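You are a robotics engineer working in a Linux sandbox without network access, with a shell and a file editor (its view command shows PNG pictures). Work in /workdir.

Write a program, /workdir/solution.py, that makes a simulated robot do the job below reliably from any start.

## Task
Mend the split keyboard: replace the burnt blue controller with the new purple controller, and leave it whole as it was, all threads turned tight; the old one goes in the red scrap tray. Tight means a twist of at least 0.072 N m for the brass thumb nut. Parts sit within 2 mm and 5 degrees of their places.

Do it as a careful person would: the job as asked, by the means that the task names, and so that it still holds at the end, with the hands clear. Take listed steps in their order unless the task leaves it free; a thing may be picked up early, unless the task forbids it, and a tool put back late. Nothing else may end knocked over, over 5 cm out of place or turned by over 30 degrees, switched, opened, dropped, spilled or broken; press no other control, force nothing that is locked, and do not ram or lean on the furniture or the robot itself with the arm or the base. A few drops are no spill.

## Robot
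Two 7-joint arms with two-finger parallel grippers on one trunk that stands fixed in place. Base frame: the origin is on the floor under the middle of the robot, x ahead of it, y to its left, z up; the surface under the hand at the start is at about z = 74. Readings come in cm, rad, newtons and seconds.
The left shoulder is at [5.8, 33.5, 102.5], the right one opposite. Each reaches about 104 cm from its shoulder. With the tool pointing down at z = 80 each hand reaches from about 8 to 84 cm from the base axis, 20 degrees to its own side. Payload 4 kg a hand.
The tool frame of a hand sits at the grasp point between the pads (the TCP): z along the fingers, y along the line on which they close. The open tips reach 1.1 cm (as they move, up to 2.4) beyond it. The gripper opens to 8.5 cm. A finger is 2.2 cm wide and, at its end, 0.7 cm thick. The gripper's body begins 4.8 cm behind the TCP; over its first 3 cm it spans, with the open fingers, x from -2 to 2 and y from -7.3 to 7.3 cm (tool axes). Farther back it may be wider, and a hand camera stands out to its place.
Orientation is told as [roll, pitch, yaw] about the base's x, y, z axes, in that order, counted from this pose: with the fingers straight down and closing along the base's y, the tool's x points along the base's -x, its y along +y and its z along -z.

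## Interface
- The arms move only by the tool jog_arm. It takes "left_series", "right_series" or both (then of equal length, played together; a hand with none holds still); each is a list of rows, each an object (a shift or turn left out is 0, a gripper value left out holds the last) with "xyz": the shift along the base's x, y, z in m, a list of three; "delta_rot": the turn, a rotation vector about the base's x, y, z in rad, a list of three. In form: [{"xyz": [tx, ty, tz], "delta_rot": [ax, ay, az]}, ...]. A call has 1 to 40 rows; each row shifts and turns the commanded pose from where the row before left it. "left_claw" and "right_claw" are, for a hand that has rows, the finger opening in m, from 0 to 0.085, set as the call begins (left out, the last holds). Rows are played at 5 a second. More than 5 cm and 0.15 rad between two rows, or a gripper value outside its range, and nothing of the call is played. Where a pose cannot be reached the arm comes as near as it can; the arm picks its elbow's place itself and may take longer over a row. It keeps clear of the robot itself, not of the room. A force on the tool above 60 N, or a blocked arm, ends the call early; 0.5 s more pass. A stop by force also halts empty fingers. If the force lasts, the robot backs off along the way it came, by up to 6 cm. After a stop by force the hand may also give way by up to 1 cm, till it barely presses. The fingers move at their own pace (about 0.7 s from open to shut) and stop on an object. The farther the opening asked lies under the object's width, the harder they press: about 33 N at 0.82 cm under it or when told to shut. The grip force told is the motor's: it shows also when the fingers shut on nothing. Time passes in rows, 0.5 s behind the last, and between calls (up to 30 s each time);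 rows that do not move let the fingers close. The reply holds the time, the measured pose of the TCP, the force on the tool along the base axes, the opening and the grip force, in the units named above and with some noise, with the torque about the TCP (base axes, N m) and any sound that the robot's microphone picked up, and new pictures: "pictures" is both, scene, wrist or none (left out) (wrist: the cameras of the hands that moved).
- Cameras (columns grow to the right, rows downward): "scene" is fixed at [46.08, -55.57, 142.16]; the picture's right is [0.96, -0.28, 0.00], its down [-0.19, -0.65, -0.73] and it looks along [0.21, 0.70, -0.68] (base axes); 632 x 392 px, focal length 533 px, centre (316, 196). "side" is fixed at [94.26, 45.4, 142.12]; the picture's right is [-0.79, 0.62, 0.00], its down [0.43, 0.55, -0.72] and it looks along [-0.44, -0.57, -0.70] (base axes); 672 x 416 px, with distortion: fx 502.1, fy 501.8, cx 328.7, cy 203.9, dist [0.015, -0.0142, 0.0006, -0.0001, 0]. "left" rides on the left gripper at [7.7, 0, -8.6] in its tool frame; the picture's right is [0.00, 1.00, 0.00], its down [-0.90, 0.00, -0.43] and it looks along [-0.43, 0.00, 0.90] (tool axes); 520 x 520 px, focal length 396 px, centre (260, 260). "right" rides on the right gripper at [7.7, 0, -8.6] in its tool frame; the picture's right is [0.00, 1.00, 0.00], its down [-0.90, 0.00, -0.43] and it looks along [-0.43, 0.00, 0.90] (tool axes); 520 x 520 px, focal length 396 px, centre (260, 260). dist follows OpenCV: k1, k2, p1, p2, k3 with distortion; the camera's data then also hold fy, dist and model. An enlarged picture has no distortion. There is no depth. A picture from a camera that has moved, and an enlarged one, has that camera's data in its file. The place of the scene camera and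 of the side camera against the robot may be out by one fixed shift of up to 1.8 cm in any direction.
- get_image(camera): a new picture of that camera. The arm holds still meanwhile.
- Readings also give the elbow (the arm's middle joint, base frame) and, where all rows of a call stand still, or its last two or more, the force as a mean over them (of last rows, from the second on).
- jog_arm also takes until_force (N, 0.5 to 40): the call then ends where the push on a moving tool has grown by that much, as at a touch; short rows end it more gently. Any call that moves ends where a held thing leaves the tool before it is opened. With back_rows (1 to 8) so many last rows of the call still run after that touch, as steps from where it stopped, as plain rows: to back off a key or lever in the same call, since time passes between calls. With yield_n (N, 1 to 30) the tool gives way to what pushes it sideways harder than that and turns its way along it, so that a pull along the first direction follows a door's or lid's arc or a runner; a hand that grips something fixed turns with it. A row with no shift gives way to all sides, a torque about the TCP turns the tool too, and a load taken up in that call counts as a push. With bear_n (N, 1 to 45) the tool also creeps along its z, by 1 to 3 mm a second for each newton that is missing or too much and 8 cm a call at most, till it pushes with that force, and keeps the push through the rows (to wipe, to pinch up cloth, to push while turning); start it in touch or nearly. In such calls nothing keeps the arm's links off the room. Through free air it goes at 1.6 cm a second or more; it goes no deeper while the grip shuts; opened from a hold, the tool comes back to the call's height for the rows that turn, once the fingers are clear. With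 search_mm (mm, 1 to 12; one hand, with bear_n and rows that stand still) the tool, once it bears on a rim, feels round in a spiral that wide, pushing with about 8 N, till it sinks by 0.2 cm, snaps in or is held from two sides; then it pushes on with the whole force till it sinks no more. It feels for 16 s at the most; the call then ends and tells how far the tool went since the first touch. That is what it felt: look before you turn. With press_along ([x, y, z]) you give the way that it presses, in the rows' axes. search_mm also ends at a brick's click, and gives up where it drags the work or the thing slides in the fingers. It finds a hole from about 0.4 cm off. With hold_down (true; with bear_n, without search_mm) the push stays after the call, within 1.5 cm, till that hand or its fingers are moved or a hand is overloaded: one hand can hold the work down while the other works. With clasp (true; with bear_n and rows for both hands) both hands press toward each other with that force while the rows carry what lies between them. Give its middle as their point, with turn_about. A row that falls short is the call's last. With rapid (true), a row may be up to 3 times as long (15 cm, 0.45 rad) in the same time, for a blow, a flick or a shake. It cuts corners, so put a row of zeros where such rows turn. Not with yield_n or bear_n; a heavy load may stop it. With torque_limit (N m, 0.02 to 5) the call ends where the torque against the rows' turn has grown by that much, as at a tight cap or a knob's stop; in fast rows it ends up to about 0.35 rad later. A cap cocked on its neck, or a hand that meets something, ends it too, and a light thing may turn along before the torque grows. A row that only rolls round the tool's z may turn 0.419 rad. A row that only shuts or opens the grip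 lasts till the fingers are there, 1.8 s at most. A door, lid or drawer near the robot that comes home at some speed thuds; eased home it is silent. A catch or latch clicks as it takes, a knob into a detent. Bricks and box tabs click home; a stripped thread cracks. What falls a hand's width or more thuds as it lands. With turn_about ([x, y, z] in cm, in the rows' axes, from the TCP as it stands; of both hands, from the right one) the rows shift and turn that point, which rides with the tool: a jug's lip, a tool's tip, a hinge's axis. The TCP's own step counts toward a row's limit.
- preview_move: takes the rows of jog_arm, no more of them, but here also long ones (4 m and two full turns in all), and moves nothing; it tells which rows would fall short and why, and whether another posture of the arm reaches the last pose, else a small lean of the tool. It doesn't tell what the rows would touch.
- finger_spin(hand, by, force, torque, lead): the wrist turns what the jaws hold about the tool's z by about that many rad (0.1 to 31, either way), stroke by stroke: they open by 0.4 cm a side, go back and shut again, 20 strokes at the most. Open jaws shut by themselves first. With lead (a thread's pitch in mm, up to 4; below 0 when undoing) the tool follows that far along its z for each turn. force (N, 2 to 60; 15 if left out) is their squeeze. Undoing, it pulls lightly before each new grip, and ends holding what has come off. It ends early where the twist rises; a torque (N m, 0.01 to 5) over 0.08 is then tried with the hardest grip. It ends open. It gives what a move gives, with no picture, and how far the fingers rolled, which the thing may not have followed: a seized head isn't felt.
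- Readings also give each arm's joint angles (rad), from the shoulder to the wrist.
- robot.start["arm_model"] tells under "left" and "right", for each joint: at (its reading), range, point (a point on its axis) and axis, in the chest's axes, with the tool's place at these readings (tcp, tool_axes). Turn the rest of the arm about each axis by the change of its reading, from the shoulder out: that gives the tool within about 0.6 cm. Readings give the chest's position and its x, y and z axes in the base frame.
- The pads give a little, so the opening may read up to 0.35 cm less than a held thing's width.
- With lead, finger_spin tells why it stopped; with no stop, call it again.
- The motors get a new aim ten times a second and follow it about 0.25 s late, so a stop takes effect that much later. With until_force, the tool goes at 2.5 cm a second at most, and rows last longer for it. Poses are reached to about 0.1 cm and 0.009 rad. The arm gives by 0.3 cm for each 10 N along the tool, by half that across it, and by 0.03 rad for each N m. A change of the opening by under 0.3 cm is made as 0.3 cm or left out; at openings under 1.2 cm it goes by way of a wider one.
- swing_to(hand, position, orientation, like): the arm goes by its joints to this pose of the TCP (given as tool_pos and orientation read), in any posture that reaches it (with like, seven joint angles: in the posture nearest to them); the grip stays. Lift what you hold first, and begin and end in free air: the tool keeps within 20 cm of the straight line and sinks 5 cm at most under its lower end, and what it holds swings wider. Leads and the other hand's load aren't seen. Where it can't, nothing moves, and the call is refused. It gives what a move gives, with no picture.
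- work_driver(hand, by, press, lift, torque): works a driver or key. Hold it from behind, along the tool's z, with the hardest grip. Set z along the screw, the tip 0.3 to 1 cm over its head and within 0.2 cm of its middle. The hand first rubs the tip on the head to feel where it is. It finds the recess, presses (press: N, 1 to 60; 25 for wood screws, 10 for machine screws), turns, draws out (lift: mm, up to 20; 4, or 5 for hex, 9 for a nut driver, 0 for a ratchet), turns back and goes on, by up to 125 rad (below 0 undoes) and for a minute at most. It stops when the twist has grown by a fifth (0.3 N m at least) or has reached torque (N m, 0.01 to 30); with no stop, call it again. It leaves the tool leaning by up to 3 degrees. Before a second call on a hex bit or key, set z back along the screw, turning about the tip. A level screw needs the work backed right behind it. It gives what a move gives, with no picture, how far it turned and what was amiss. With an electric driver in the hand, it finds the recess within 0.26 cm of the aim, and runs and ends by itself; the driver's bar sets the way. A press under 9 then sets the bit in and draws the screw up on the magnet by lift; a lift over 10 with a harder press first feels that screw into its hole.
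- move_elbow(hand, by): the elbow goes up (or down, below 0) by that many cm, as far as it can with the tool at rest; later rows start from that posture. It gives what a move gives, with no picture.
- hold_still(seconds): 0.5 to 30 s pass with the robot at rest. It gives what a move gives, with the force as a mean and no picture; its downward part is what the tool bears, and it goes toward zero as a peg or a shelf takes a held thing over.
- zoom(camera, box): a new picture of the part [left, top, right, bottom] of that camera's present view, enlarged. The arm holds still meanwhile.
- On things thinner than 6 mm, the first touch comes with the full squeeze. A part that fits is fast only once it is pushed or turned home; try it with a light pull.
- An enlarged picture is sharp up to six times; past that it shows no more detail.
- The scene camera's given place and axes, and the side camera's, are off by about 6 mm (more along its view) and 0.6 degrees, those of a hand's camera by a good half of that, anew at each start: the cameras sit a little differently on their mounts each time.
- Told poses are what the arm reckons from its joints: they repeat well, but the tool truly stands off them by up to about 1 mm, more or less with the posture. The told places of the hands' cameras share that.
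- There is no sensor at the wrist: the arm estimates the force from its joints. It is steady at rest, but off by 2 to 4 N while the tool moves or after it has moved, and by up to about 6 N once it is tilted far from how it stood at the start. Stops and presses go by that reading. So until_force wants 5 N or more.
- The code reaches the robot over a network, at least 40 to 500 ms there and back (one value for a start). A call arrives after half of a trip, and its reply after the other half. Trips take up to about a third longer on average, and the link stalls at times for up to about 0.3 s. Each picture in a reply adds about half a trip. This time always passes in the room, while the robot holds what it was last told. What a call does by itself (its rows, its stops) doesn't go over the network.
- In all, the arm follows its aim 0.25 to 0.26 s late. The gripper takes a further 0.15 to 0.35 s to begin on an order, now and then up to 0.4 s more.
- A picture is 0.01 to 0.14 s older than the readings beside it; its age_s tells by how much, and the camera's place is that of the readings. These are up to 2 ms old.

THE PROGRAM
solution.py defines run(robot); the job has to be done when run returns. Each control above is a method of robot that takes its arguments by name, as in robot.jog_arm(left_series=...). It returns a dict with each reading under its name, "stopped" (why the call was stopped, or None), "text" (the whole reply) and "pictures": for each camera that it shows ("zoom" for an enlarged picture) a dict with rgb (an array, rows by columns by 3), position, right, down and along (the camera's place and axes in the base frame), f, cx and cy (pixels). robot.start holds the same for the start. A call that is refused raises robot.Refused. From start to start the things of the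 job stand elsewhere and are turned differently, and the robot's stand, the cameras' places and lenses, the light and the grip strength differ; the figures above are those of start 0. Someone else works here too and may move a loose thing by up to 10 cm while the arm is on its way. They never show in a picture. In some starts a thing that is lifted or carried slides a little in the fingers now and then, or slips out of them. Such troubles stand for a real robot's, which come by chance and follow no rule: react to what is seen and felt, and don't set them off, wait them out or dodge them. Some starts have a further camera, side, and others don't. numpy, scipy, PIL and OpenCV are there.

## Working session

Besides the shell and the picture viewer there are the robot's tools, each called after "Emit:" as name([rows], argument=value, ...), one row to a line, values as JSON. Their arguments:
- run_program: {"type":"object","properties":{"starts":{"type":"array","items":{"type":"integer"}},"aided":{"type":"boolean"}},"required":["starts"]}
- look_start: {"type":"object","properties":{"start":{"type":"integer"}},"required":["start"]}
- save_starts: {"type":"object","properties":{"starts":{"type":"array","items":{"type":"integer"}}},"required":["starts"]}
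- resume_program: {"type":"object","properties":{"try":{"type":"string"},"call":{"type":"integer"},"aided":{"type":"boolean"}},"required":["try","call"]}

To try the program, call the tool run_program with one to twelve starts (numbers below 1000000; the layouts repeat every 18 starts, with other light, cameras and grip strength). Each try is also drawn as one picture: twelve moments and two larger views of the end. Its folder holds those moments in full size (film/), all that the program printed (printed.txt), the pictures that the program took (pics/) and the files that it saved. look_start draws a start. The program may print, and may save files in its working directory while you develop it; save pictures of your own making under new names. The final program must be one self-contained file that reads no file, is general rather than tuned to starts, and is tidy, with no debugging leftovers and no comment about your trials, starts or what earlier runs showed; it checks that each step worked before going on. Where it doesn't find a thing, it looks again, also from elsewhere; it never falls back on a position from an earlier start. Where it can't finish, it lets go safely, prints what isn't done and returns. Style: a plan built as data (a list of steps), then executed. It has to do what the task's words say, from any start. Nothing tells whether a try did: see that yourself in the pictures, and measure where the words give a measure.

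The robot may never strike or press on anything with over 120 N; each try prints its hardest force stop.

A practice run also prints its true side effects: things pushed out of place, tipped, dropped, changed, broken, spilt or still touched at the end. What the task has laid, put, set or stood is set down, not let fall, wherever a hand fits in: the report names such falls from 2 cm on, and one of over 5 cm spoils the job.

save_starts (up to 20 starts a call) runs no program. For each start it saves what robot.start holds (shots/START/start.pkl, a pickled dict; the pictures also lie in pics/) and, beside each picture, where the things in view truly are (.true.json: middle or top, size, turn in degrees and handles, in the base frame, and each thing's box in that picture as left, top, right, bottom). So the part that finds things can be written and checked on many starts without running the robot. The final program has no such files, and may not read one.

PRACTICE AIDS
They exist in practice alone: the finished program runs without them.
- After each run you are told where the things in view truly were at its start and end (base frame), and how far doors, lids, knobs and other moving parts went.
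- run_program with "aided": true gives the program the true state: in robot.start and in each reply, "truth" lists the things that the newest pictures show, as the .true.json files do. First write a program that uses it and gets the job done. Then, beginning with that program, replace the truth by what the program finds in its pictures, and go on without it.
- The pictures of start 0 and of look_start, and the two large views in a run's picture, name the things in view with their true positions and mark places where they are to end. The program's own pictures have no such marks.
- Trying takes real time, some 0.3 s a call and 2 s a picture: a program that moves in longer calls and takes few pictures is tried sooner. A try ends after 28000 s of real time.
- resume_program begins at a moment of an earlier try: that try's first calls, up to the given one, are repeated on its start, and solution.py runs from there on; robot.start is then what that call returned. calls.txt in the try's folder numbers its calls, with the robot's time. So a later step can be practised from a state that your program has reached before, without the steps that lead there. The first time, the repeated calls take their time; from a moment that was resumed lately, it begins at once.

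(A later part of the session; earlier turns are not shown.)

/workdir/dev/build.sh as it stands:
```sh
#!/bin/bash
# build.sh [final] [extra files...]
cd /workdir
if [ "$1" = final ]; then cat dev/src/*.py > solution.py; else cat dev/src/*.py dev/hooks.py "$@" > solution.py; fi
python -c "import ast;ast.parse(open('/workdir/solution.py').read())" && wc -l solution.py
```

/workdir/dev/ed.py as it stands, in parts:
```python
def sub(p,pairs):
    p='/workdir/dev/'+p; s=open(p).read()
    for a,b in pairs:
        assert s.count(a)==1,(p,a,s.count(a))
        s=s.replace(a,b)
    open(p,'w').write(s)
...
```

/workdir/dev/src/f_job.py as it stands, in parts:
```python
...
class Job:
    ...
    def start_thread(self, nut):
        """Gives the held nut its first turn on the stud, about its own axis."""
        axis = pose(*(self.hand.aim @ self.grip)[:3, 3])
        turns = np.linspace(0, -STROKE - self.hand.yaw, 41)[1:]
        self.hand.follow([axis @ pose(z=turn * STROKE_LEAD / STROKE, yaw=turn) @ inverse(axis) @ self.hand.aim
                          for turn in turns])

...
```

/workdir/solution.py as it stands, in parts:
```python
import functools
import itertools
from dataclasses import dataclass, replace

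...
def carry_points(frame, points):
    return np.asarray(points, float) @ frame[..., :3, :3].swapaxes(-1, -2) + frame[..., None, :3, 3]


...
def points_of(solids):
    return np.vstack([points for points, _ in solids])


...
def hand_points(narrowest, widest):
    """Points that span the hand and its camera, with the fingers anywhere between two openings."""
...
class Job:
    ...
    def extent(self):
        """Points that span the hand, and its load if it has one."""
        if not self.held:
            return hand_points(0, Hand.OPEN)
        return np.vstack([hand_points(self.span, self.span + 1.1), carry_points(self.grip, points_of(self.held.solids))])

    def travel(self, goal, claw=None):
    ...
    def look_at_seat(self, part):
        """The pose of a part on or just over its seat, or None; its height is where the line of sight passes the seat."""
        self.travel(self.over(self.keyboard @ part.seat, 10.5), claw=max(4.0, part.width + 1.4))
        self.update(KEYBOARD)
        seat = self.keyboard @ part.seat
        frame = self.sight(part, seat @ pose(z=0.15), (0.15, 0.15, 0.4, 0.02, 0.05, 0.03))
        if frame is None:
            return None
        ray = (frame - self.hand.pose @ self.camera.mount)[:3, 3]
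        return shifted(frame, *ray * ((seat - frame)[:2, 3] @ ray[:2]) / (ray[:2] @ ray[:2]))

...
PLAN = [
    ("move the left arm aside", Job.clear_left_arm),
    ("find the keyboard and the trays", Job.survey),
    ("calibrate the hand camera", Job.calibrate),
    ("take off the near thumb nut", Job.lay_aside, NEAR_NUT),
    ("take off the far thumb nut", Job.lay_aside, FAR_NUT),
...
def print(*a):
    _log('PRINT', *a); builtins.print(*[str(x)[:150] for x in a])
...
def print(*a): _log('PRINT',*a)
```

```bash
cd /workdir && sed -n 271,530p dev/src/f_job.py; cat dev/hooks.py; cat dev/sum.sh; cat dev/tor.sh; cat dev/x_torture.py
```

```text
                   key=lambda hand: left_to_chance(hand @ self.grip, relief.clearance(hand @ self.grip, load)))

    def set_down(self, goal):
        """Lowers the held part toward a hand pose until something bears it, and lets it go."""
        self.travel(shifted(goal, z=0.5))
        self.check_held()
        if not self.hand.lower(3.0, pace=0.1):
            raise Trouble(f"nothing bears the {self.held.name} there")
        self.let_go()

    def let_go(self):
        """Opens the fingers and draws them out."""
        part, self.held = self.held, None
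        if part in self.loose:
            self.note(part, self.hand.pose @ self.grip)
        self.hand.set_claw(min(Hand.OPEN, self.span + 1.1))
        self.hand.move(self.hand.aim @ pose(z=2.0), pace=0.5)

    def stow(self):
        """Sets the held part down on its spot in the spares tray, as nearly upright as the hand can bring it."""
        part, pitch = self.held, righting_pitch(self.grip)
        self.travel(shifted(self.landing(self.spares @ part.spot), z=2.4))
        self.update(SPARES)
        spot = self.spares @ part.spot
        yaw = heading(spot) - np.pi / 2 * (self.span > part.width)
        if pitch:
            yaw = bearing(spot) + LEANING_YAWS[1 if pitch > 0 else 0]
        self.set_down(self.landing(*(pose(*spot[:3, 3], pitch=lean, yaw=yaw) for lean in np.linspace(pitch, 0, 15))))

    # ------------------------------------------------------------ threads

    def on_stud(self, nut, rise):
        return usual_grasp(nut, pose(*(self.keyboard @ nut.seat)[:3, 3]) @ pose(z=rise))

    def strokes(self, nut, travel):
        """Runs a nut up (or down) its thread by at most `travel`, in long turns of the wrist."""
        ends = (-STROKE, 0.0) if travel > 0 else (0.0, -STROKE)
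        for _ in range(int(abs(travel) / STROKE_LEAD)):
            self.hand.roll(ends[0] - self.hand.yaw, claw=nut.width + 0.9)
            self.hand.roll(ends[1] - self.hand.yaw, claw=nut.width - 0.6)
            if not self.hand.holds(nut.width):
                raise Trouble(f"the fingers missed the {nut.name}")
        self.hand.roll(-self.hand.yaw, claw=nut.width + 0.9)

    def unscrew(self, nut, rise):
        """Runs a nut to the top of its thread and off. One that only catches there comes off by a light pull."""
        grasp = self.on_stud(nut, THREAD_TRAVEL / 2)
        self.reach_for(grasp)
        self.strokes(nut, max(0.0, THREAD_TRAVEL - max(0.0, rise)))
        self.hand.lift(THREAD_TRAVEL / 2)
        for _ in range(4):
            stop = self.hand.spin(by=-20, lead=-10 * THREAD_PITCH)
            if "come off" in stop or "too hard" in stop:
                self.close_on(grasp)
                if self.hand.push(shifted(self.hand.aim, z=1.2), force=9, pace=0.2):
                    break
                self.note(nut, self.hand.pose @ self.grip)
                return
        raise Trouble(f"the {nut.name} does not come off")

    def start_thread(self, nut):
        """Gives the held nut its first turn on the stud, about its own axis."""
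        axis = pose(*(self.hand.aim @ self.grip)[:3, 3])
        turns = np.linspace(0, -STROKE - self.hand.yaw, 41)[1:]
        self.hand.follow([axis @ pose(z=turn * STROKE_LEAD / STROKE, yaw=turn) @ inverse(axis) @ self.hand.aim
                          for turn in turns])

    def screw_down(self, nut, rise):
        self.reach_for(self.on_stud(nut, 0.1))
        self.strokes(nut, min(0.0, 0.02 - rise))
        for torque in TIGHTENING_TORQUES:
            if "torque asked" in self.hand.spin(by=20, lead=10 * THREAD_PITCH, torque=torque):
                return
        raise Trouble(f"the {nut.name} does not come tight")

    # ------------------------------------------------------------ mounting

    def offer(self, part, mouth, entered):
        """Lowers the held part onto its seat. It first meets the seat `mouth` over it, and is in at `entered`."""
        self.take(part)
        self.check_grip()
        self.carry(shifted(self.keyboard @ part.seat, z=mouth + 0.45))
        for dx, dy in ((0, 0), (0, 0), (0.05, 0), (-0.05, 0), (0, 0.05), (0, -0.05)):
            self.update(KEYBOARD)
            self.check_grip()
            seat = self.keyboard @ part.seat @ pose(dx, dy)
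            self.hand.settle(shifted(seat, z=mouth + 0.2) @ inverse(self.grip))
            touched = self.hand.push(shifted(seat, z=-0.7) @ inverse(self.grip), force=8)
            rise = (self.hand.pose @ self.grip - seat)[2, 3]
            if touched and rise < entered:
                del self.loose[part]
                return
            self.hand.lift(mouth + 0.45 - rise, pace=0.25)
        raise Trouble(f"the {part.name} does not find its place")

    def rise_of(self, part, most):
        """How much higher a part stands than at first. One that is askew, or over `most`, counts as loose."""
        frame = self.look_at_seat(part)
        rise = None if frame is None else self.rise_over_seat(part, frame)
        if rise is not None:
            rise -= self.first_rise.get(OLD_CONTROLLER if part is NEW_CONTROLLER else part, 0.0)
            if -0.3 < rise < most:
                return rise
        self.note(part, self.keyboard @ part.seat)
        raise Trouble(f"the {part.name} is not in its place")

    # ------------------------------------------------------------ the steps of the plan

    def clear_left_arm(self):
        Hand(self.robot, "left").move(LEFT_REST, pace=4.0)

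    def calibrate(self):
        """Feels the height of a nut, then sets the camera right by views of both nuts."""
        hand, nut = self.hand, NEAR_NUT
        self.travel(self.over(self.keyboard, 13), claw=Hand.OPEN)
        keyboard, share = fit(KEYBOARD.edges, [self.camera.wide()], self.keyboard, (1, 1, 0, 0, 0, 0.04), step=0.2)
        self.expect(share > GOOD_FIT, KEYBOARD)
        self.travel(self.over(keyboard @ nut.seat, NUT_TOP + 3.9), claw=0.0)
        self.expect(hand.lower(2.8, pace=0.1), KEYBOARD)
        keyboard = at_height(keyboard, hand.pose[2, 3] - fingertip_reach(0) - NUT_TOP)
        hand.lift(2.0)
        shots = []
        for lookout in CALIBRATION_POSES:
            self.travel(pose(*keyboard[:3, 3]) @ lookout, claw=Hand.OPEN)
            shots.append((hand.pose, self.camera.zoom(keyboard @ pose(z=NUT_TOP), 5.2)))
        self.fixtures[KEYBOARD] = self.camera.calibrate(shots, keyboard)
        self.table = keyboard[2, 3]
        self.fixtures = {fixture: at_height(frame, self.table) for fixture, frame in self.fixtures.items()}
        self.travel(self.over(self.keyboard @ pose(0, 2), 12))
        self.keys = KeyTracker(self.camera.wide(), self.keyboard)

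    def lay_aside(self, part):
        self.take(part)
        self.stow()
        self.travel(self.over(self.whereabouts(part), 8.5), claw=part.width + 2)
        frame = self.sight(part, upright(self.whereabouts(part)), (0.6, 0.4, 0.3, 0, 0, 0.1))
        self.note(part, self.locate(part) if frame is None else frame)

    def discard(self, part):
        def landing():
            place = facing(self.fixtures[SCRAP])
            return self.landing(*(shifted(place, *ahead * place[:2, 0]) for ahead in (-1, 0, 1)))

        def inside(frame):
            return np.all(np.abs((inverse(self.fixtures[SCRAP]) @ frame @ part.middle)[:3, 3]) < (3.2, 4.2, 1.9))

        if not self.held and part in self.loose and inside(self.locate(part)):
            return
        self.take(part, any_grip=True)
        self.travel(shifted(landing(), z=2.8))
        self.update(SCRAP)
        self.set_down(landing())
        if not inside(self.locate(part)):
            raise Trouble(f"the {part.name} does not lie in the scrap tray")

    def plug_in(self, part):
        if part in self.loose:
            self.hand.snapped = False
            self.offer(part, mouth=0.35, entered=0.26)
            self.hand.press_till_snap()
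            self.let_go()
        if self.rise_of(part, most=0.3) > HOME or not self.hand.snapped:
            self.hand.snapped = False
            self.travel(self.keyboard @ part.seat @ pose(part.grip_at[0] - 0.15, 0, fingertip_reach(0) + 1.0), claw=0.0)
            self.hand.lower(1.4)
            self.hand.press_till_snap()
            if self.rise_of(part, most=0.3) > HOME:
                raise Trouble(f"the {part.name} is not home")

    def set_on_studs(self, part):
        if part in self.loose:
            self.offer(part, mouth=1.2, entered=0.2)
            self.let_go()
        self.rise_of(part, most=0.25)

    def screw_on(self, nut):
        if nut in self.loose:
            self.offer(nut, mouth=0.9, entered=0.7)
            self.start_thread(nut)
            self.let_go()
        self.screw_down(nut, self.rise_of(nut, most=0.6))
        if self.rise_of(nut, most=0.6) > 0.1:
            raise Trouble(f"the {nut.name} is tight but not down on the guard")

    def withdraw(self):
        self.travel(pose(45, -20, self.table + 28), claw=Hand.OPEN)

    # ------------------------------------------------------------ after trouble

    def regroup(self):
        """Brings what the job believes in line with the fingers, and gets them free."""
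        hand = self.hand
        hand.reply = self.robot.hold_still(seconds=0.5)
        hand.anchor()
        if self.held and not hand.holds(self.span):
            if self.held in self.loose:
                self.note(self.held, hand.pose @ self.grip)
            self.held = None
        elif self.held and self.held not in self.loose:
            self.let_go()
        if not self.held:
            hand.set_claw(min(Hand.OPEN, hand.reading("finger_gap") + 1.0))
            hand.lift(3.0)

    def give_up(self):
        """Puts down what the fingers hold, and gets clear."""
        if self.held:
            self.stow()
        self.withdraw()


# What is to be done, the step that does it, and the parts that it is done with.
PLAN = [
    ("move the left arm aside", Job.clear_left_arm),
    ("find the keyboard and the trays", Job.survey),
    ("calibrate the hand camera", Job.calibrate),
    ("take off the near thumb nut", Job.lay_aside, NEAR_NUT),
    ("take off the far thumb nut", Job.lay_aside, FAR_NUT),
    ("take off the guard", Job.lay_aside, GUARD),
    ("unplug the display", Job.lay_aside, DISPLAY),
    ("put the burnt controller in the scrap tray", Job.discard, OLD_CONTROLLER),
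    ("plug in the new controller", Job.plug_in, NEW_CONTROLLER),
    ("plug in the display", Job.plug_in, DISPLAY),
    ("put the guard back", Job.set_on_studs, GUARD),
    ("screw the near thumb nut tight", Job.screw_on, NEAR_NUT),
    ("screw the far thumb nut tight", Job.screw_on, FAR_NUT),
    ("withdraw the hand", Job.withdraw),
]
ATTEMPTS = 7


def attempt(robot, label, action, *arguments):
    try:
        action(*arguments)
    except (Trouble, robot.Refused) as trouble:
        print(f"{label}: {trouble}")
        return False
    return True


def run(robot):
    job = Job(robot)
    for index, (label, step, *parts) in enumerate(PLAN):
        for _ in range(ATTEMPTS):
            if attempt(robot, label, step, job, *parts):
                break
            attempt(robot, "freeing the hand", job.regroup)
        else:
            attempt(robot, "letting go", job.give_up)
            print("Not done:", "; ".join(label for label, *_ in PLAN[index:]))
            return
    print("The keyboard is mended.")


# ================= DEV HOOKS =================
import builtins, pickle, traceback, functools, json
import warnings; warnings.simplefilter("ignore"); np.set_printoptions(precision=3, suppress=True, linewidth=200)
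_LOG = open('log.txt', 'w'); _S = {'job': None, 'n': 0, 'truth': {}, 'calls': 0}
def _log(*a):
    j = _S['job']; builtins.print('%6.1f #%d' % (j.hand.reply.get('t', 0) if j else 0, _S['calls']), *a, file=_LOG, flush=True)
def print(*a):
    _log('PRINT', *a); builtins.print(*[str(x)[:150] for x in a])
def _six(T): return np.r_[T[:3, 3], np.degrees(Rotation.from_matrix(T[:3, :3]).as_euler('xyz'))].round(3)
def _fmt(x):
    if isinstance(x, np.ndarray) and x.shape == (4, 4): return str(_six(x))
    if isinstance(x, (Part, Fixture)): return x.name
    if isinstance(x, Grasp): return '%s hand %s grip %s span %.1f play %.2f usual %s bite %.2f risk %.2f detour %.2f' % (x.part.name, _six(x.hand).round(1), _six(x.grip).round(1), x.span, x.play, x.usual, x.bite(), x.risk(), x.detour())
    if isinstance(x, float): return '%.3f' % x
    if isinstance(x, tuple): return '(' + ', '.join(map(_fmt, x)) + ')'
    return str(x)[:60]
_view_init = View.__init__
def _vi(self, picture, hand, mount, gains):
    _view_init(self, picture, hand, mount, gains); self.told = camera_pose(picture); self.args = (picture, hand, mount, gains)
    _S.setdefault('views', []).append(dict(call=_S['calls'], hand=hand, told=self.told, mount=mount, gains=gains, f=picture['f'], cx=picture['cx'])); pickle.dump(_S['views'], open('views.pkl', 'wb'))
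View.__init__ = _vi
_fit = fit
def fit(model, views, guess, spread, step=0.08, **k):
    T, s = _fit(model, views, guess, spread, step, **k); _S['n'] += 1
    import sys; who = sys._getframe(1).f_code.co_name
    if who in ('find_pose', '<listcomp>', '<genexpr>') or who in ('calibrate', 'recognise') and s > .5: return T, s
    _log('   fit', _S['n'], who, 'share %.2f' % s, 'd', step_between(guess, T))
    if who in ('check_grip', 'sight', 'update', 'examine') and (s < .62 or _S.get('all')):
        ims = []
        for v in views:
            im = np.ascontiguousarray(np.clip((v.rgb / 255) ** .7 * 255, 0, 255).astype(np.uint8)[:, :, ::-1])
            pl, px, inw = outline(model, T, v); m = match_edges(model, T, v, 3); e = edge_errors(m, T, v); good = {tuple(p) for p, x in zip(m[0], e) if abs(x) < 2}
            for p, q in zip(px, pl): cv2.circle(im, tuple(int(x) for x in np.rint(np.clip(p, -1e4, 1e4) * 8)), 10, (0, 255, 0) if tuple(q) in good else (0, 0, 255), -1, cv2.LINE_AA, 3)
            ims.append(im)
        cv2.imwrite('fit%03d.jpg' % _S['n'], np.hstack(ims))
    return T, s
def _wrap(cls, name, after=None):
    f = getattr(cls, name)
    @functools.wraps(f)
    def g(self, *a, **k):
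        if after is None: _log(name, *map(_fmt, a))
        r = f(self, *a, **k)
        if after: _log('  ', name, *[_fmt(x) for x in a if not isinstance(x, (list, np.ndarray, Grasp))], '->', after(self, r))
        return r
    setattr(cls, name, g)
def _hand(h, r): return '%s pos %s F %s gap %s/%s %s' % (_fmt(r), _six(h.pose), h.reading('contact_force'), h.reading('finger_gap'), h.reading('grip_force'), [l for l in h.reply['text'].split('\n') if 'heard' in l or 'reach' in l or 'fingers' in l])
for _n in ('push', 'spin', 'lift'): _wrap(Hand, _n, _hand)
_wrap(Job, 'strokes', lambda j, r: _hand(j.hand, None))
_wrap(Job, 'start_thread', lambda j, r: _hand(j.hand, None))
_wrap(Job, 'close_on', lambda j, r: _hand(j.hand, None))
_wrap(Job, 'check_grip', lambda j, r: _six(j.grip))
_wrap(Job, 'update', lambda j, r: {f.name[:6]: _six(T)[[0, 1, 5]].tolist() for f, T in j.fixtures.items()})
_wrap(Job, 'survey', lambda j, r: {f.name[:6]: _six(T)[[0, 1, 5]].tolist() for f, T in j.fixtures.items()})
for _n in ('rise_over_seat', 'locate', 'examine', 'offer'): _wrap(Job, _n, lambda j, r: _fmt(r))
_wrap(Hand, 'can_reach', lambda h, r: r); _wrap(Hand, 'swing_home', _hand)
_wrap(Job, 'reach_for'); _wrap(Job, 'set_down'); _wrap(Job, 'let_go', lambda j, r: (_six(j.hand.pose), j.hand.reading('joint angles')))
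_wrap(Job, 'look_at_seat', lambda j, r: None if r is None else _six(inverse(j.keyboard) @ r))
_wrap(Camera, 'calibrate', lambda c, r: (_six(r), _six(inverse(c.told_mount) @ c.mount), c.offset[:3, 3]))
_find_pose = find_pose
def find_pose(part, silhouettes, place):
    T = _find_pose(part, silhouettes, place); _S['n'] += 1
    t = [t for t in _S.get('now', []) if 'centre' in t and np.linalg.norm(place[:3, 3] - t['centre']) < 2 and t['name'].startswith(_KEY[part.name])]
    if t:
        t = min(t, key=lambda t: np.linalg.norm(place[:3, 3] - t['centre'])); zc = {'br': -0.55, 'gr': -0.15, 're': -0.27, 'pu': -0.245, 'bl': -0.245}[part.colour[:2]]
        e = None if T is None else (((T @ pose(z=zc))[:3, 3] - t['centre']).round(2), round(np.degrees(tilt(T))), round(np.degrees(wrapped(heading(T) - np.radians(90 + t['yaw'])))))
        _log('   POSE', _S['n'], part.name, 'true', t['centre'], 'tilt', t['tilt'], 'err', e)
        if T is None or t['tilt'] > 3 or np.linalg.norm(e[0]) > 0.15 or e[1] > 3:
            pickle.dump(dict(part=part.name, truth=t, place=place, table=_S['job'].table, views=[s.view.args for s in silhouettes]), open('drop_%s_%03d.pkl' % (part.name.replace(' ', '_'), _S['n']), 'wb'))
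    return T
_KEY = {'near thumb nut': 'brass', 'far thumb nut': 'brass', 'guard': 'green', 'display': 'red disp', 'burnt controller': 'burnt', 'new controller': 'new purple'}
_attempt = attempt
def attempt(robot, label, action, *a):
    _log('==', label)
    j = _S['job']
    try: pickle.dump(_state(j), open('state%04d.pkl' % _S['calls'], 'wb'))
    except Exception as e: _log('nostate', e)
    return _attempt(robot, label, action, *a)
def _state(j):
    return dict(table=j.table, fixtures={f.name: T for f, T in j.fixtures.items()}, letters=j.keys and j.keys.letters, loose={p.name: T for p, T in j.loose.items()}, span=j.span,
                first={p.name: r for p, r in j.first_rise.items()}, held=j.held and j.held.name, grip=j.grip, zero=j.hand.wrist_zero, on_tool=j.camera.told_mount, offset=j.camera.offset, mount=j.camera.mount, gains=j.camera.gains, lens={k: v for k, v in j.camera.lens.items() if k != 'rgb'})
class _Robot:
    def __init__(s, r): s.r = r; s.Refused = r.Refused; s.start = r.start
    def __getattr__(s, n):
        def call(**k):
            r = getattr(s.r, n)(**k); _S['calls'] += 1
            if r.get('stopped') and 'as much as was asked' not in r['stopped']: _log('   STOP', n, r['stopped'][:150])
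            if 'heard' in r.get('text', ''): _log('   HEARD', [l for l in r['text'].split('\n') if 'heard' in l])
            if r.get('truth'): _S['now'] = r['truth']
            for t in r.get('truth', []):
                if 'centre' not in t or 'leaflet' in t['name']: continue
                key = (t['name'], tuple(t['centre']), t.get('yaw'), t.get('tilt'))
                if key not in _S['truth']: _S['truth'][key] = 1; _log('      TRUE', t['name'][:16], t['centre'], t.get('yaw'), t.get('tilt'))
            return r
        return call
_job_init = Job.__init__
def _ji(self, robot):
    _job_init(self, robot); _S['job'] = self
Job.__init__ = _ji
_run = run
def run(robot):
    try: _run(_Robot(robot))
    except Exception: _log(traceback.format_exc()); builtins.print(traceback.format_exc()[-700:])
#!/bin/bash
# sum.sh runfolders...
for r in "$@"; do echo "=== $r"; grep -E "PRINT|Traceback|Error|HEARD.*(thud|crack|clat)" $r/log.txt | cut -c1-160; 
python - $r <<'PY'
import re,sys
L=open(sys.argv[1]+'/log.txt').read().split('\n')
print('  offers', ' '.join('%s:%s'%(m.group(1)[:4],m.group(2)) for l in L for m in [re.search(r'rise_over_seat (.*) -> (\S+)',l)] if m and m.group(1)))
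print('  lowfits', ' '.join('%s/%s:%s'%m.groups() for l in L for m in [re.search(r'fit (\d+) (\w+) share (\S+)',l)] if m and float(m.group(3))<0.6 and m.group(2) not in ('recognise',)))
print('  slides', ' '.join('%s@%s:%s'%(m.group(1),l.split()[1],m.group(2)) for l in L for m in [re.search(r'fit (\d+) check_grip share \S+ d \[(.*)\]',l)] if m and (max(abs(float(x)) for x in m.group(2).split()[:3])>0.22 or max(abs(float(x)) for x in m.group(2).split()[3:])>0.04)))
PY
done
#!/bin/bash
for r in "$@"; do echo "=== $r"; grep -E "PRINT|Traceback|Error|DROP|STEP|POSE|reach_for.*usual False|swing_home|can_reach -> False" $r/log.txt | grep -v "forced drop" | grep -vE "tries 1 |POSE.*tilt 0 err .*, 0, " | sed -E 's/array//; s/ +/ /g; s/ grip \[[^]]*\]//; s/usual False //; s/thumb //' | uniq -c -f3 | sed -E 's/^ +1 +//' | cut -c1-170; done
# forced drops, with the program's own recovery
_T={'armed':False,'label':None,'rng':None}; DROP_P=0.7
_travel=Job.travel
def _tr(self, goal, claw=None):
    hand=self.hand
    if not (self.held and _T['armed'] and apart(hand.aim,goal)>8): return _travel(self,goal,claw)
    _T['armed']=False; rng=_T['rng']; got=[]; hand.follow=lambda frames,claw=None: got.append(frames)
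    _travel(self,goal); del hand.follow
    frames=got[0]; d=np.array([apart(x,frames[0]) for x in frames]); k=max(int(np.argmax(d>rng.uniform(0.0,0.95)*d[-1]))-1,1)
    hand.play(frames[:k]); hand.play(frames[k:k+4],claw=self.span+0.35); hand.set_claw(self.span-0.85)
    _log('DROP',self.held.name,'from h %.1f'%((frames[k]@self.grip)[2,3]-self.table)); raise Trouble('forced drop')
Job.travel=_tr
def _run(robot):
    job=Job(robot); _T['rng']=np.random.default_rng(int(abs(job.hand.pose[0,3]*1e4+robot.start['pictures']['right']['rgb'].sum())))
    for label,step,*parts in PLAN:
        _T['armed']=bool(parts) and _T['rng'].uniform()<DROP_P; t0=job.hand.reply['t']
        for n in range(ATTEMPTS):
            if attempt(robot,label,step,job,*parts): _log('STEP ok',label,'tries',n+1,'time %d'%(job.hand.reply['t']-t0)); break
            attempt(robot,'freeing the hand',job.regroup)
        else:
            _log('STEP FAILED',label); builtins.print('FAILED',label); attempt(robot,'letting go',job.give_up)
            if step is not Job.lay_aside and step is not Job.discard: return
            job.note(parts[0],job.whereabouts(parts[0]))
def print(*a): _log('PRINT',*a)
```

```bash
cd /workdir && cat dev/ed.py && cp -r dev/src dev/old/src_before_tidy && python - <<'EOF'
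exec(open('dev/ed.py').read())
sub(G,[('import functools\nimport itertools\n','''"""Mends a split keyboard: swaps the burnt controller for the new one and builds the stack up again.

The right hand does the work and its camera the looking. PLAN, at the end of the file, lists the steps.
Each step checks its own result and raises Trouble if that is amiss; it is then tried again from what is seen.
"""
import functools
import itertools
''')])
sub(J,[('''        return np.vstack([hand_points(self.span, self.span + 1.1), carry_points(self.grip, points_of(self.held.solids))])
''','''        load = carry_points(self.grip, points_of(self.held.solids))
        return np.vstack([hand_points(self.span, self.span + 1.1), load])
'''),
('''        """The pose of a part on or just over its seat, or None; its height is where the line of sight passes the seat."""
''','''        """The pose of a part on or just over its seat, or None. The line of sight gives its height there."""
''')])
EOF
dev/build.sh final; awk 'length>120{print FILENAME": "FNR": "length}' solution.py; python -m pyflakes solution.py 2>&1 | head; python - <<'EOF'
import ast,re,collections
src=open('/workdir/solution.py').read(); t=ast.parse(src)
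names=collections.Counter(re.findall(r'[A-Za-z_]\w*',src))
for n in ast.walk(t):
    if isinstance(n,(ast.FunctionDef,ast.ClassDef)) and names[n.name]<2: print('unused def',n.name)
    if isinstance(n,ast.Name) and isinstance(n.ctx,ast.Store) and names[n.id]<2: print('unused name',n.id,n.lineno)
    if isinstance(n,ast.Attribute) and isinstance(n.ctx,ast.Store) and names[n.attr]<2: print('unused attr',n.attr,n.lineno)
    if isinstance(n,ast.FunctionDef):
        body=' '.join(ast.dump(b) for b in n.body)
        for a in n.args.args:
            if a.arg!='self' and "id='%s'"%a.arg not in body: print('unused arg',n.name,a.arg)
    if isinstance(n,(ast.Import,ast.ImportFrom)):
        for a in n.names:
            if names[a.asname or a.name]<2: print('unused import',a.name)
EOF
```

```text
def sub(p,pairs):
    p='/workdir/dev/'+p; s=open(p).read()
    for a,b in pairs:
        assert s.count(a)==1,(p,a,s.count(a))
        s=s.replace(a,b)
    open(p,'w').write(s)
def cut(p,start,end,new):
    p='/workdir/dev/'+p; s=open(p).read(); i=s.index(start); k=s.index(end,i) if end else len(s)
    open(p,'w').write(s[:i]+new+s[k:])
R='src/e_grasp.py'
G,V,P,H,J='src/a_geometry.py','src/b_vision.py','src/c_parts.py','src/d_hand.py','src/f_job.py'
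1519 solution.py
python3.13: No module named pyflakes
unused def run
unused arg start_thread nut
```

```bash
cd /workdir && python - <<'EOF'
exec(open('dev/ed.py').read())
sub(J,[('def start_thread(self, nut):','def start_thread(self):'),('self.start_thread(nut)','self.start_thread()')])
EOF
dev/build.sh dev/x_torture.py
```

```text
1647 solution.py
```

Emit:
run_program(starts=[7,8,13,14,15,16], aided=true)

```text
start 7: the program ran to its end; ended at 1798 s after 729 calls; force stops 0; side effects: none; picture: runs/033_start7/film.png
truly, at the start (base frame, cm): green acrylic guard middle [65.2, 4.8, 77.6], turned -90.0 degrees; new purple controller middle [62.7, -10.4, 75.0], turned -117.0 degrees; red display module middle [65.4, 4.8, 76.8], turned -90.0 degrees; brass thumb nut middle [68.4, 3.5, 78.3], turned -90.0 degrees; brass thumb nut middle [62.0, 6.1, 78.3], turned -90.0 degrees; burnt blue controller middle [66.0, 4.8, 75.9], turned -90.0 degrees; scrap top [64.5, 32.7, 74.4], turned -99.0 degrees; beige spares tray middle [63.1, -17.4, 74.6], turned -117.0 degrees; red scrap tray middle [64.5, 32.7, 75.1], turned -99.0 degrees; split keyboard half middle [64.0, 10.0, 76.3], turned -90.0 degrees
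truly, at the end (base frame, cm): green acrylic guard middle [65.2, 4.9, 77.6], turned -90.0 degrees; new purple controller middle [65.9, 4.8, 75.9], turned -90.0 degrees; red display module middle [65.3, 4.8, 76.8], turned -91.0 degrees; brass thumb nut middle [68.3, 3.5, 78.3], turned 77.0 degrees; brass thumb nut middle [61.9, 6.1, 78.3], turned -164.0 degrees; burnt blue controller middle [64.0, 34.4, 74.8], turned -130.0 degrees; scrap top [64.6, 32.6, 74.4], turned -99.0 degrees; split keyboard half middle [63.9, 10.0, 76.3], turned -90.0 degrees; split keyboard leaflet middle [93.5, 4.2, 87.3], turned -103.0 degrees; beige spares tray middle [63.1, -17.5, 74.6], turned -117.0 degrees; red scrap tray middle [64.6, 32.6, 75.1], turned -99.0 degrees

start 8: the program ran to its end; ended at 1931 s after 805 calls; force stops 0; side effects: none; picture: runs/033_start8/film.png
truly, at the start (base frame, cm): green acrylic guard middle [60.2, -10.2, 77.6], turned -90.0 degrees; new purple controller middle [56.8, -20.6, 75.0], turned -97.0 degrees; red display module middle [60.4, -10.2, 76.8], turned -90.0 degrees; brass thumb nut middle [63.4, -11.5, 78.3], turned -90.0 degrees; brass thumb nut middle [57.0, -8.9, 78.3], turned -90.0 degrees; burnt blue controller middle [61.0, -10.2, 75.9], turned -90.0 degrees; scrap top [53.9, 13.1, 74.4], turned -82.0 degrees; red scrap tray middle [53.9, 13.1, 75.1], turned -82.0 degrees; beige spares tray middle [59.5, -26.9, 74.6], turned -97.0 degrees; split keyboard half middle [59.0, -5.0, 76.3], turned -90.0 degrees; yellow duster middle [59.3, 45.7, 76.7], its own corners [[61.0, 41.5, 74.5], [70.8, 45.3, 74.5], [63.3, 39.2, 74.5], [48.0, 46.3, 74.1]], 25% lying open; blue cloth basket middle [63.0, 46.0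, 75.7], turned -90.0 degrees
truly, at the end (base frame, cm): green acrylic guard middle [59.9, -10.2, 77.6], turned -91.0 degrees; new purple controller middle [60.7, -10.2, 75.9], turned -91.0 degrees; red display module middle [60.1, -10.2, 76.8], turned -91.0 degrees; brass thumb nut middle [63.1, -11.6, 78.3], turned -39.0 degrees; brass thumb nut middle [56.7, -8.8, 78.3], turned -63.0 degrees; burnt blue controller middle [53.4, 12.5, 75.0], turned -46.0 degrees; scrap top [53.9, 13.1, 74.4], turned -82.0 degrees; beige spares tray middle [59.6, -27.0, 74.6], turned -97.0 degrees; split keyboard half middle [58.8, -5.0, 76.3], turned -91.0 degrees; red scrap tray middle [53.9, 13.1, 75.1], turned -82.0 degrees; yellow duster middle [59.3, 45.7, 76.7], its own corners [[61.0, 41.5, 74.5], [70.8, 45.3, 74.5], [63.3, 39.2, 74.5], [48.0, 46.3, 74.1]], 25% lying open

start 13: the program ran to its end; ended at 1850 s after 778 calls; force stops 0; side effects: none; picture: runs/033_start13/film.png
truly, at the start (base frame, cm): green acrylic guard middle [55.2, -5.2, 77.6], turned -90.0 degrees; new purple controller middle [55.4, -15.2, 75.0], turned -100.0 degrees; red display module middle [55.4, -5.2, 76.8], turned -90.0 degrees; brass thumb nut middle [58.4, -6.5, 78.3], turned -90.0 degrees; brass thumb nut middle [52.0, -3.9, 78.3], turned -90.0 degrees; burnt blue controller middle [56.0, -5.2, 75.9], turned -90.0 degrees; scrap top [51.1, 17.3, 74.4], turned -82.0 degrees; red scrap tray middle [51.1, 17.3, 75.1], turned -82.0 degrees; beige spares tray middle [57.8, -21.7, 74.6], turned -100.0 degrees; split keyboard half middle [54.0, 0.0, 76.3], turned -90.0 degrees; yellow duster middle [54.3, 50.7, 76.7], its own corners [[56.0, 46.5,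 74.5], [65.8, 50.3, 74.5], [58.3, 44.2, 74.5], [43.0, 51.3, 74.1]], 25% lying open; split keyboard leaflet middle [86.3, -2.9, 87.3], turned -89.0 degrees; blue cloth basket middle [58.0, 51.0, 75.7], turned -90.0 degrees
truly, at the end (base frame, cm): green acrylic guard middle [55.4, -5.1, 77.6], turned -89.0 degrees; new purple controller middle [56.1, -5.2, 75.9], turned -89.0 degrees; red display module middle [55.5, -5.2, 76.8], turned -89.0 degrees; brass thumb nut middle [58.5, -6.5, 78.3], turned 42.0 degrees; brass thumb nut middle [52.1, -3.9, 78.3], turned 170.0 degrees; burnt blue controller middle [50.5, 16.6, 75.0], turned -42.0 degrees; scrap top [51.1, 17.3, 74.4], turned -82.0 degrees; beige spares tray middle [57.8, -21.7, 74.6], turned -100.0 degrees; split keyboard half middle [54.1, 0.0, 76.3], turned -89.0 degrees; yellow duster middle [54.3, 50.7, 76.7], its own corners [[56.0, 46.5, 74.5], [65.8, 50.3, 74.5], [58.3, 44.2, 74.5], [43.0, 51.3, 74.1]], 25% lying open; blue cloth basket middle [58.0, 51.0, 75.7], turned -90.0 degrees

start 14: the program ran to its end; ended at 1764 s after 670 calls; force stops 0; side effects: none; picture: runs/033_start14/film.png
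truly, at the start (base frame, cm): green acrylic guard middle [65.2, -10.2, 77.6], turned -90.0 degrees; new purple controller middle [61.9, -28.6, 75.0], turned -75.0 degrees; red display module middle [65.4, -10.2, 76.8], turned -90.0 degrees; brass thumb nut middle [68.4, -11.5, 78.3], turned -90.0 degrees; brass thumb nut middle [62.0, -8.9, 78.3], turned -90.0 degrees; burnt blue controller middle [66.0, -10.2, 75.9], turned -90.0 degrees; scrap top [67.9, 11.8, 74.4], turned -124.0 degrees; red scrap tray middle [67.9, 11.8, 75.1], turned -124.0 degrees; split keyboard half middle [64.0, -5.0, 76.3], turned -90.0 degrees; beige spares tray middle [66.8, -33.5, 74.6], turned -75.0 degrees; yellow duster middle [64.3, 45.7, 76.7], its own corners [[66.0, 41.5, 74.5], [75.8, 45.3, 74.5], [68.3, 39.2, 74.5], [53.0, 46.3, 74.1]], 25% lying open; blue cloth basket middle [68.0, 46.0, 75.7], turned -90.0 degrees
truly, at the end (base frame, cm): green acrylic guard middle [64.7, -10.2, 77.6], turned -92.0 degrees; new purple controller middle [65.6, -10.3, 75.9], turned -92.0 degrees; red display module middle [65.0, -10.3, 76.8], turned -92.0 degrees; brass thumb nut middle [67.9, -11.7, 78.3], turned 145.0 degrees; brass thumb nut middle [61.6, -8.9, 78.3], turned -56.0 degrees; burnt blue controller middle [68.5, 12.3, 74.8], turned -143.0 degrees; scrap top [67.9, 11.8, 74.4], turned -124.0 degrees; split keyboard half middle [63.7, -5.0, 76.3], turned -92.0 degrees; beige spares tray middle [66.8, -33.5, 74.6], turned -75.0 degrees

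start 15: the program ran to its end; ended at 1750 s after 686 calls; force stops 0; side effects: none; picture: runs/033_start15/film.png
truly, at the start (base frame, cm): green acrylic guard middle [65.2, -10.2, 77.6], turned -90.0 degrees; new purple controller middle [62.1, -27.5, 75.0], turned -111.0 degrees; red display module middle [65.4, -10.2, 76.8], turned -90.0 degrees; brass thumb nut middle [68.4, -11.5, 78.3], turned -90.0 degrees; brass thumb nut middle [62.0, -8.9, 78.3], turned -90.0 degrees; burnt blue controller middle [66.0, -10.2, 75.9], turned -90.0 degrees; scrap top [60.9, 15.5, 74.4], turned -76.0 degrees; beige spares tray middle [63.2, -34.4, 74.6], turned -111.0 degrees; red scrap tray middle [60.9, 15.5, 75.1], turned -76.0 degrees; split keyboard half middle [64.0, -5.0, 76.3], turned -90.0 degrees; yellow duster middle [64.3, 45.6, 76.7], its own corners [[66.1, 41.4, 74.5], [75.8, 45.3, 74.5], [68.3, 39.2, 74.5], [53.0, 46.2, 74.1]], 25% lying open
truly, at the end (base frame, cm): green acrylic guard middle [65.1, -10.2, 77.6], turned -91.0 degrees; new purple controller middle [65.8, -10.3, 75.9], turned -91.0 degrees; red display module middle [65.2, -10.2, 76.8], turned -91.0 degrees; brass thumb nut middle [68.2, -11.6, 78.3], turned -15.0 degrees; brass thumb nut middle [61.8, -8.9, 78.3], turned 68.0 degrees; burnt blue controller middle [60.2, 14.9, 74.8], turned 132.0 degrees; scrap top [60.9, 15.5, 74.4], turned -76.0 degrees; beige spares tray middle [63.1, -34.4, 74.6], turned -111.0 degrees; split keyboard half middle [63.9, -5.0, 76.3], turned -91.0 degrees

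start 16: the program ran to its end; ended at 2042 s after 801 calls; force stops 0; side effects: none; picture: runs/033_start16/film.png
truly, at the start (base frame, cm): green acrylic guard middle [60.2, -0.2, 77.6], turned -90.0 degrees; new purple controller middle [57.4, -13.9, 75.0], turned -106.0 degrees; red display module middle [60.4, -0.2, 76.8], turned -90.0 degrees; brass thumb nut middle [63.4, -1.5, 78.3], turned -90.0 degrees; brass thumb nut middle [57.0, 1.1, 78.3], turned -90.0 degrees; burnt blue controller middle [61.0, -0.2, 75.9], turned -90.0 degrees; scrap top [56.5, 23.7, 74.4], turned -67.0 degrees; red scrap tray middle [56.5, 23.7, 75.1], turned -67.0 degrees; beige spares tray middle [59.1, -20.6, 74.6], turned -106.0 degrees; yellow duster middle [59.3, 55.6, 76.7], its own corners [[61.1, 51.4, 74.5], [70.8, 55.3, 74.5], [63.3, 49.2, 74.5], [48.0, 56.2, 74.1]], 25% lying open; split keyboard half middle [59.0, 5.0, 76.3], turned -90.0 degrees; blue cloth basket middle [63.0, 56.0, 75.7], turned -90.0 degrees; split keyboard leaflet middle [89.4, 10.5, 87.3], turned -91.0 degrees
truly, at the end (base frame, cm): green acrylic guard middle [60.3, -0.2, 77.6], turned -90.0 degrees; new purple controller middle [61.1, -0.2, 75.9], turned -90.0 degrees; red display module middle [60.5, -0.2, 76.8], turned -90.0 degrees; brass thumb nut middle [63.5, -1.5, 78.3], turned -19.0 degrees; brass thumb nut middle [57.1, 1.1, 78.3], turned 22.0 degrees; burnt blue controller middle [56.1, 23.1, 75.0], turned -42.0 degrees; scrap top [56.5, 23.7, 74.4], turned -67.0 degrees; beige spares tray middle [59.1, -20.6, 74.6], turned -106.0 degrees; split keyboard half middle [59.0, 5.0, 76.3], turned -90.0 degrees
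```

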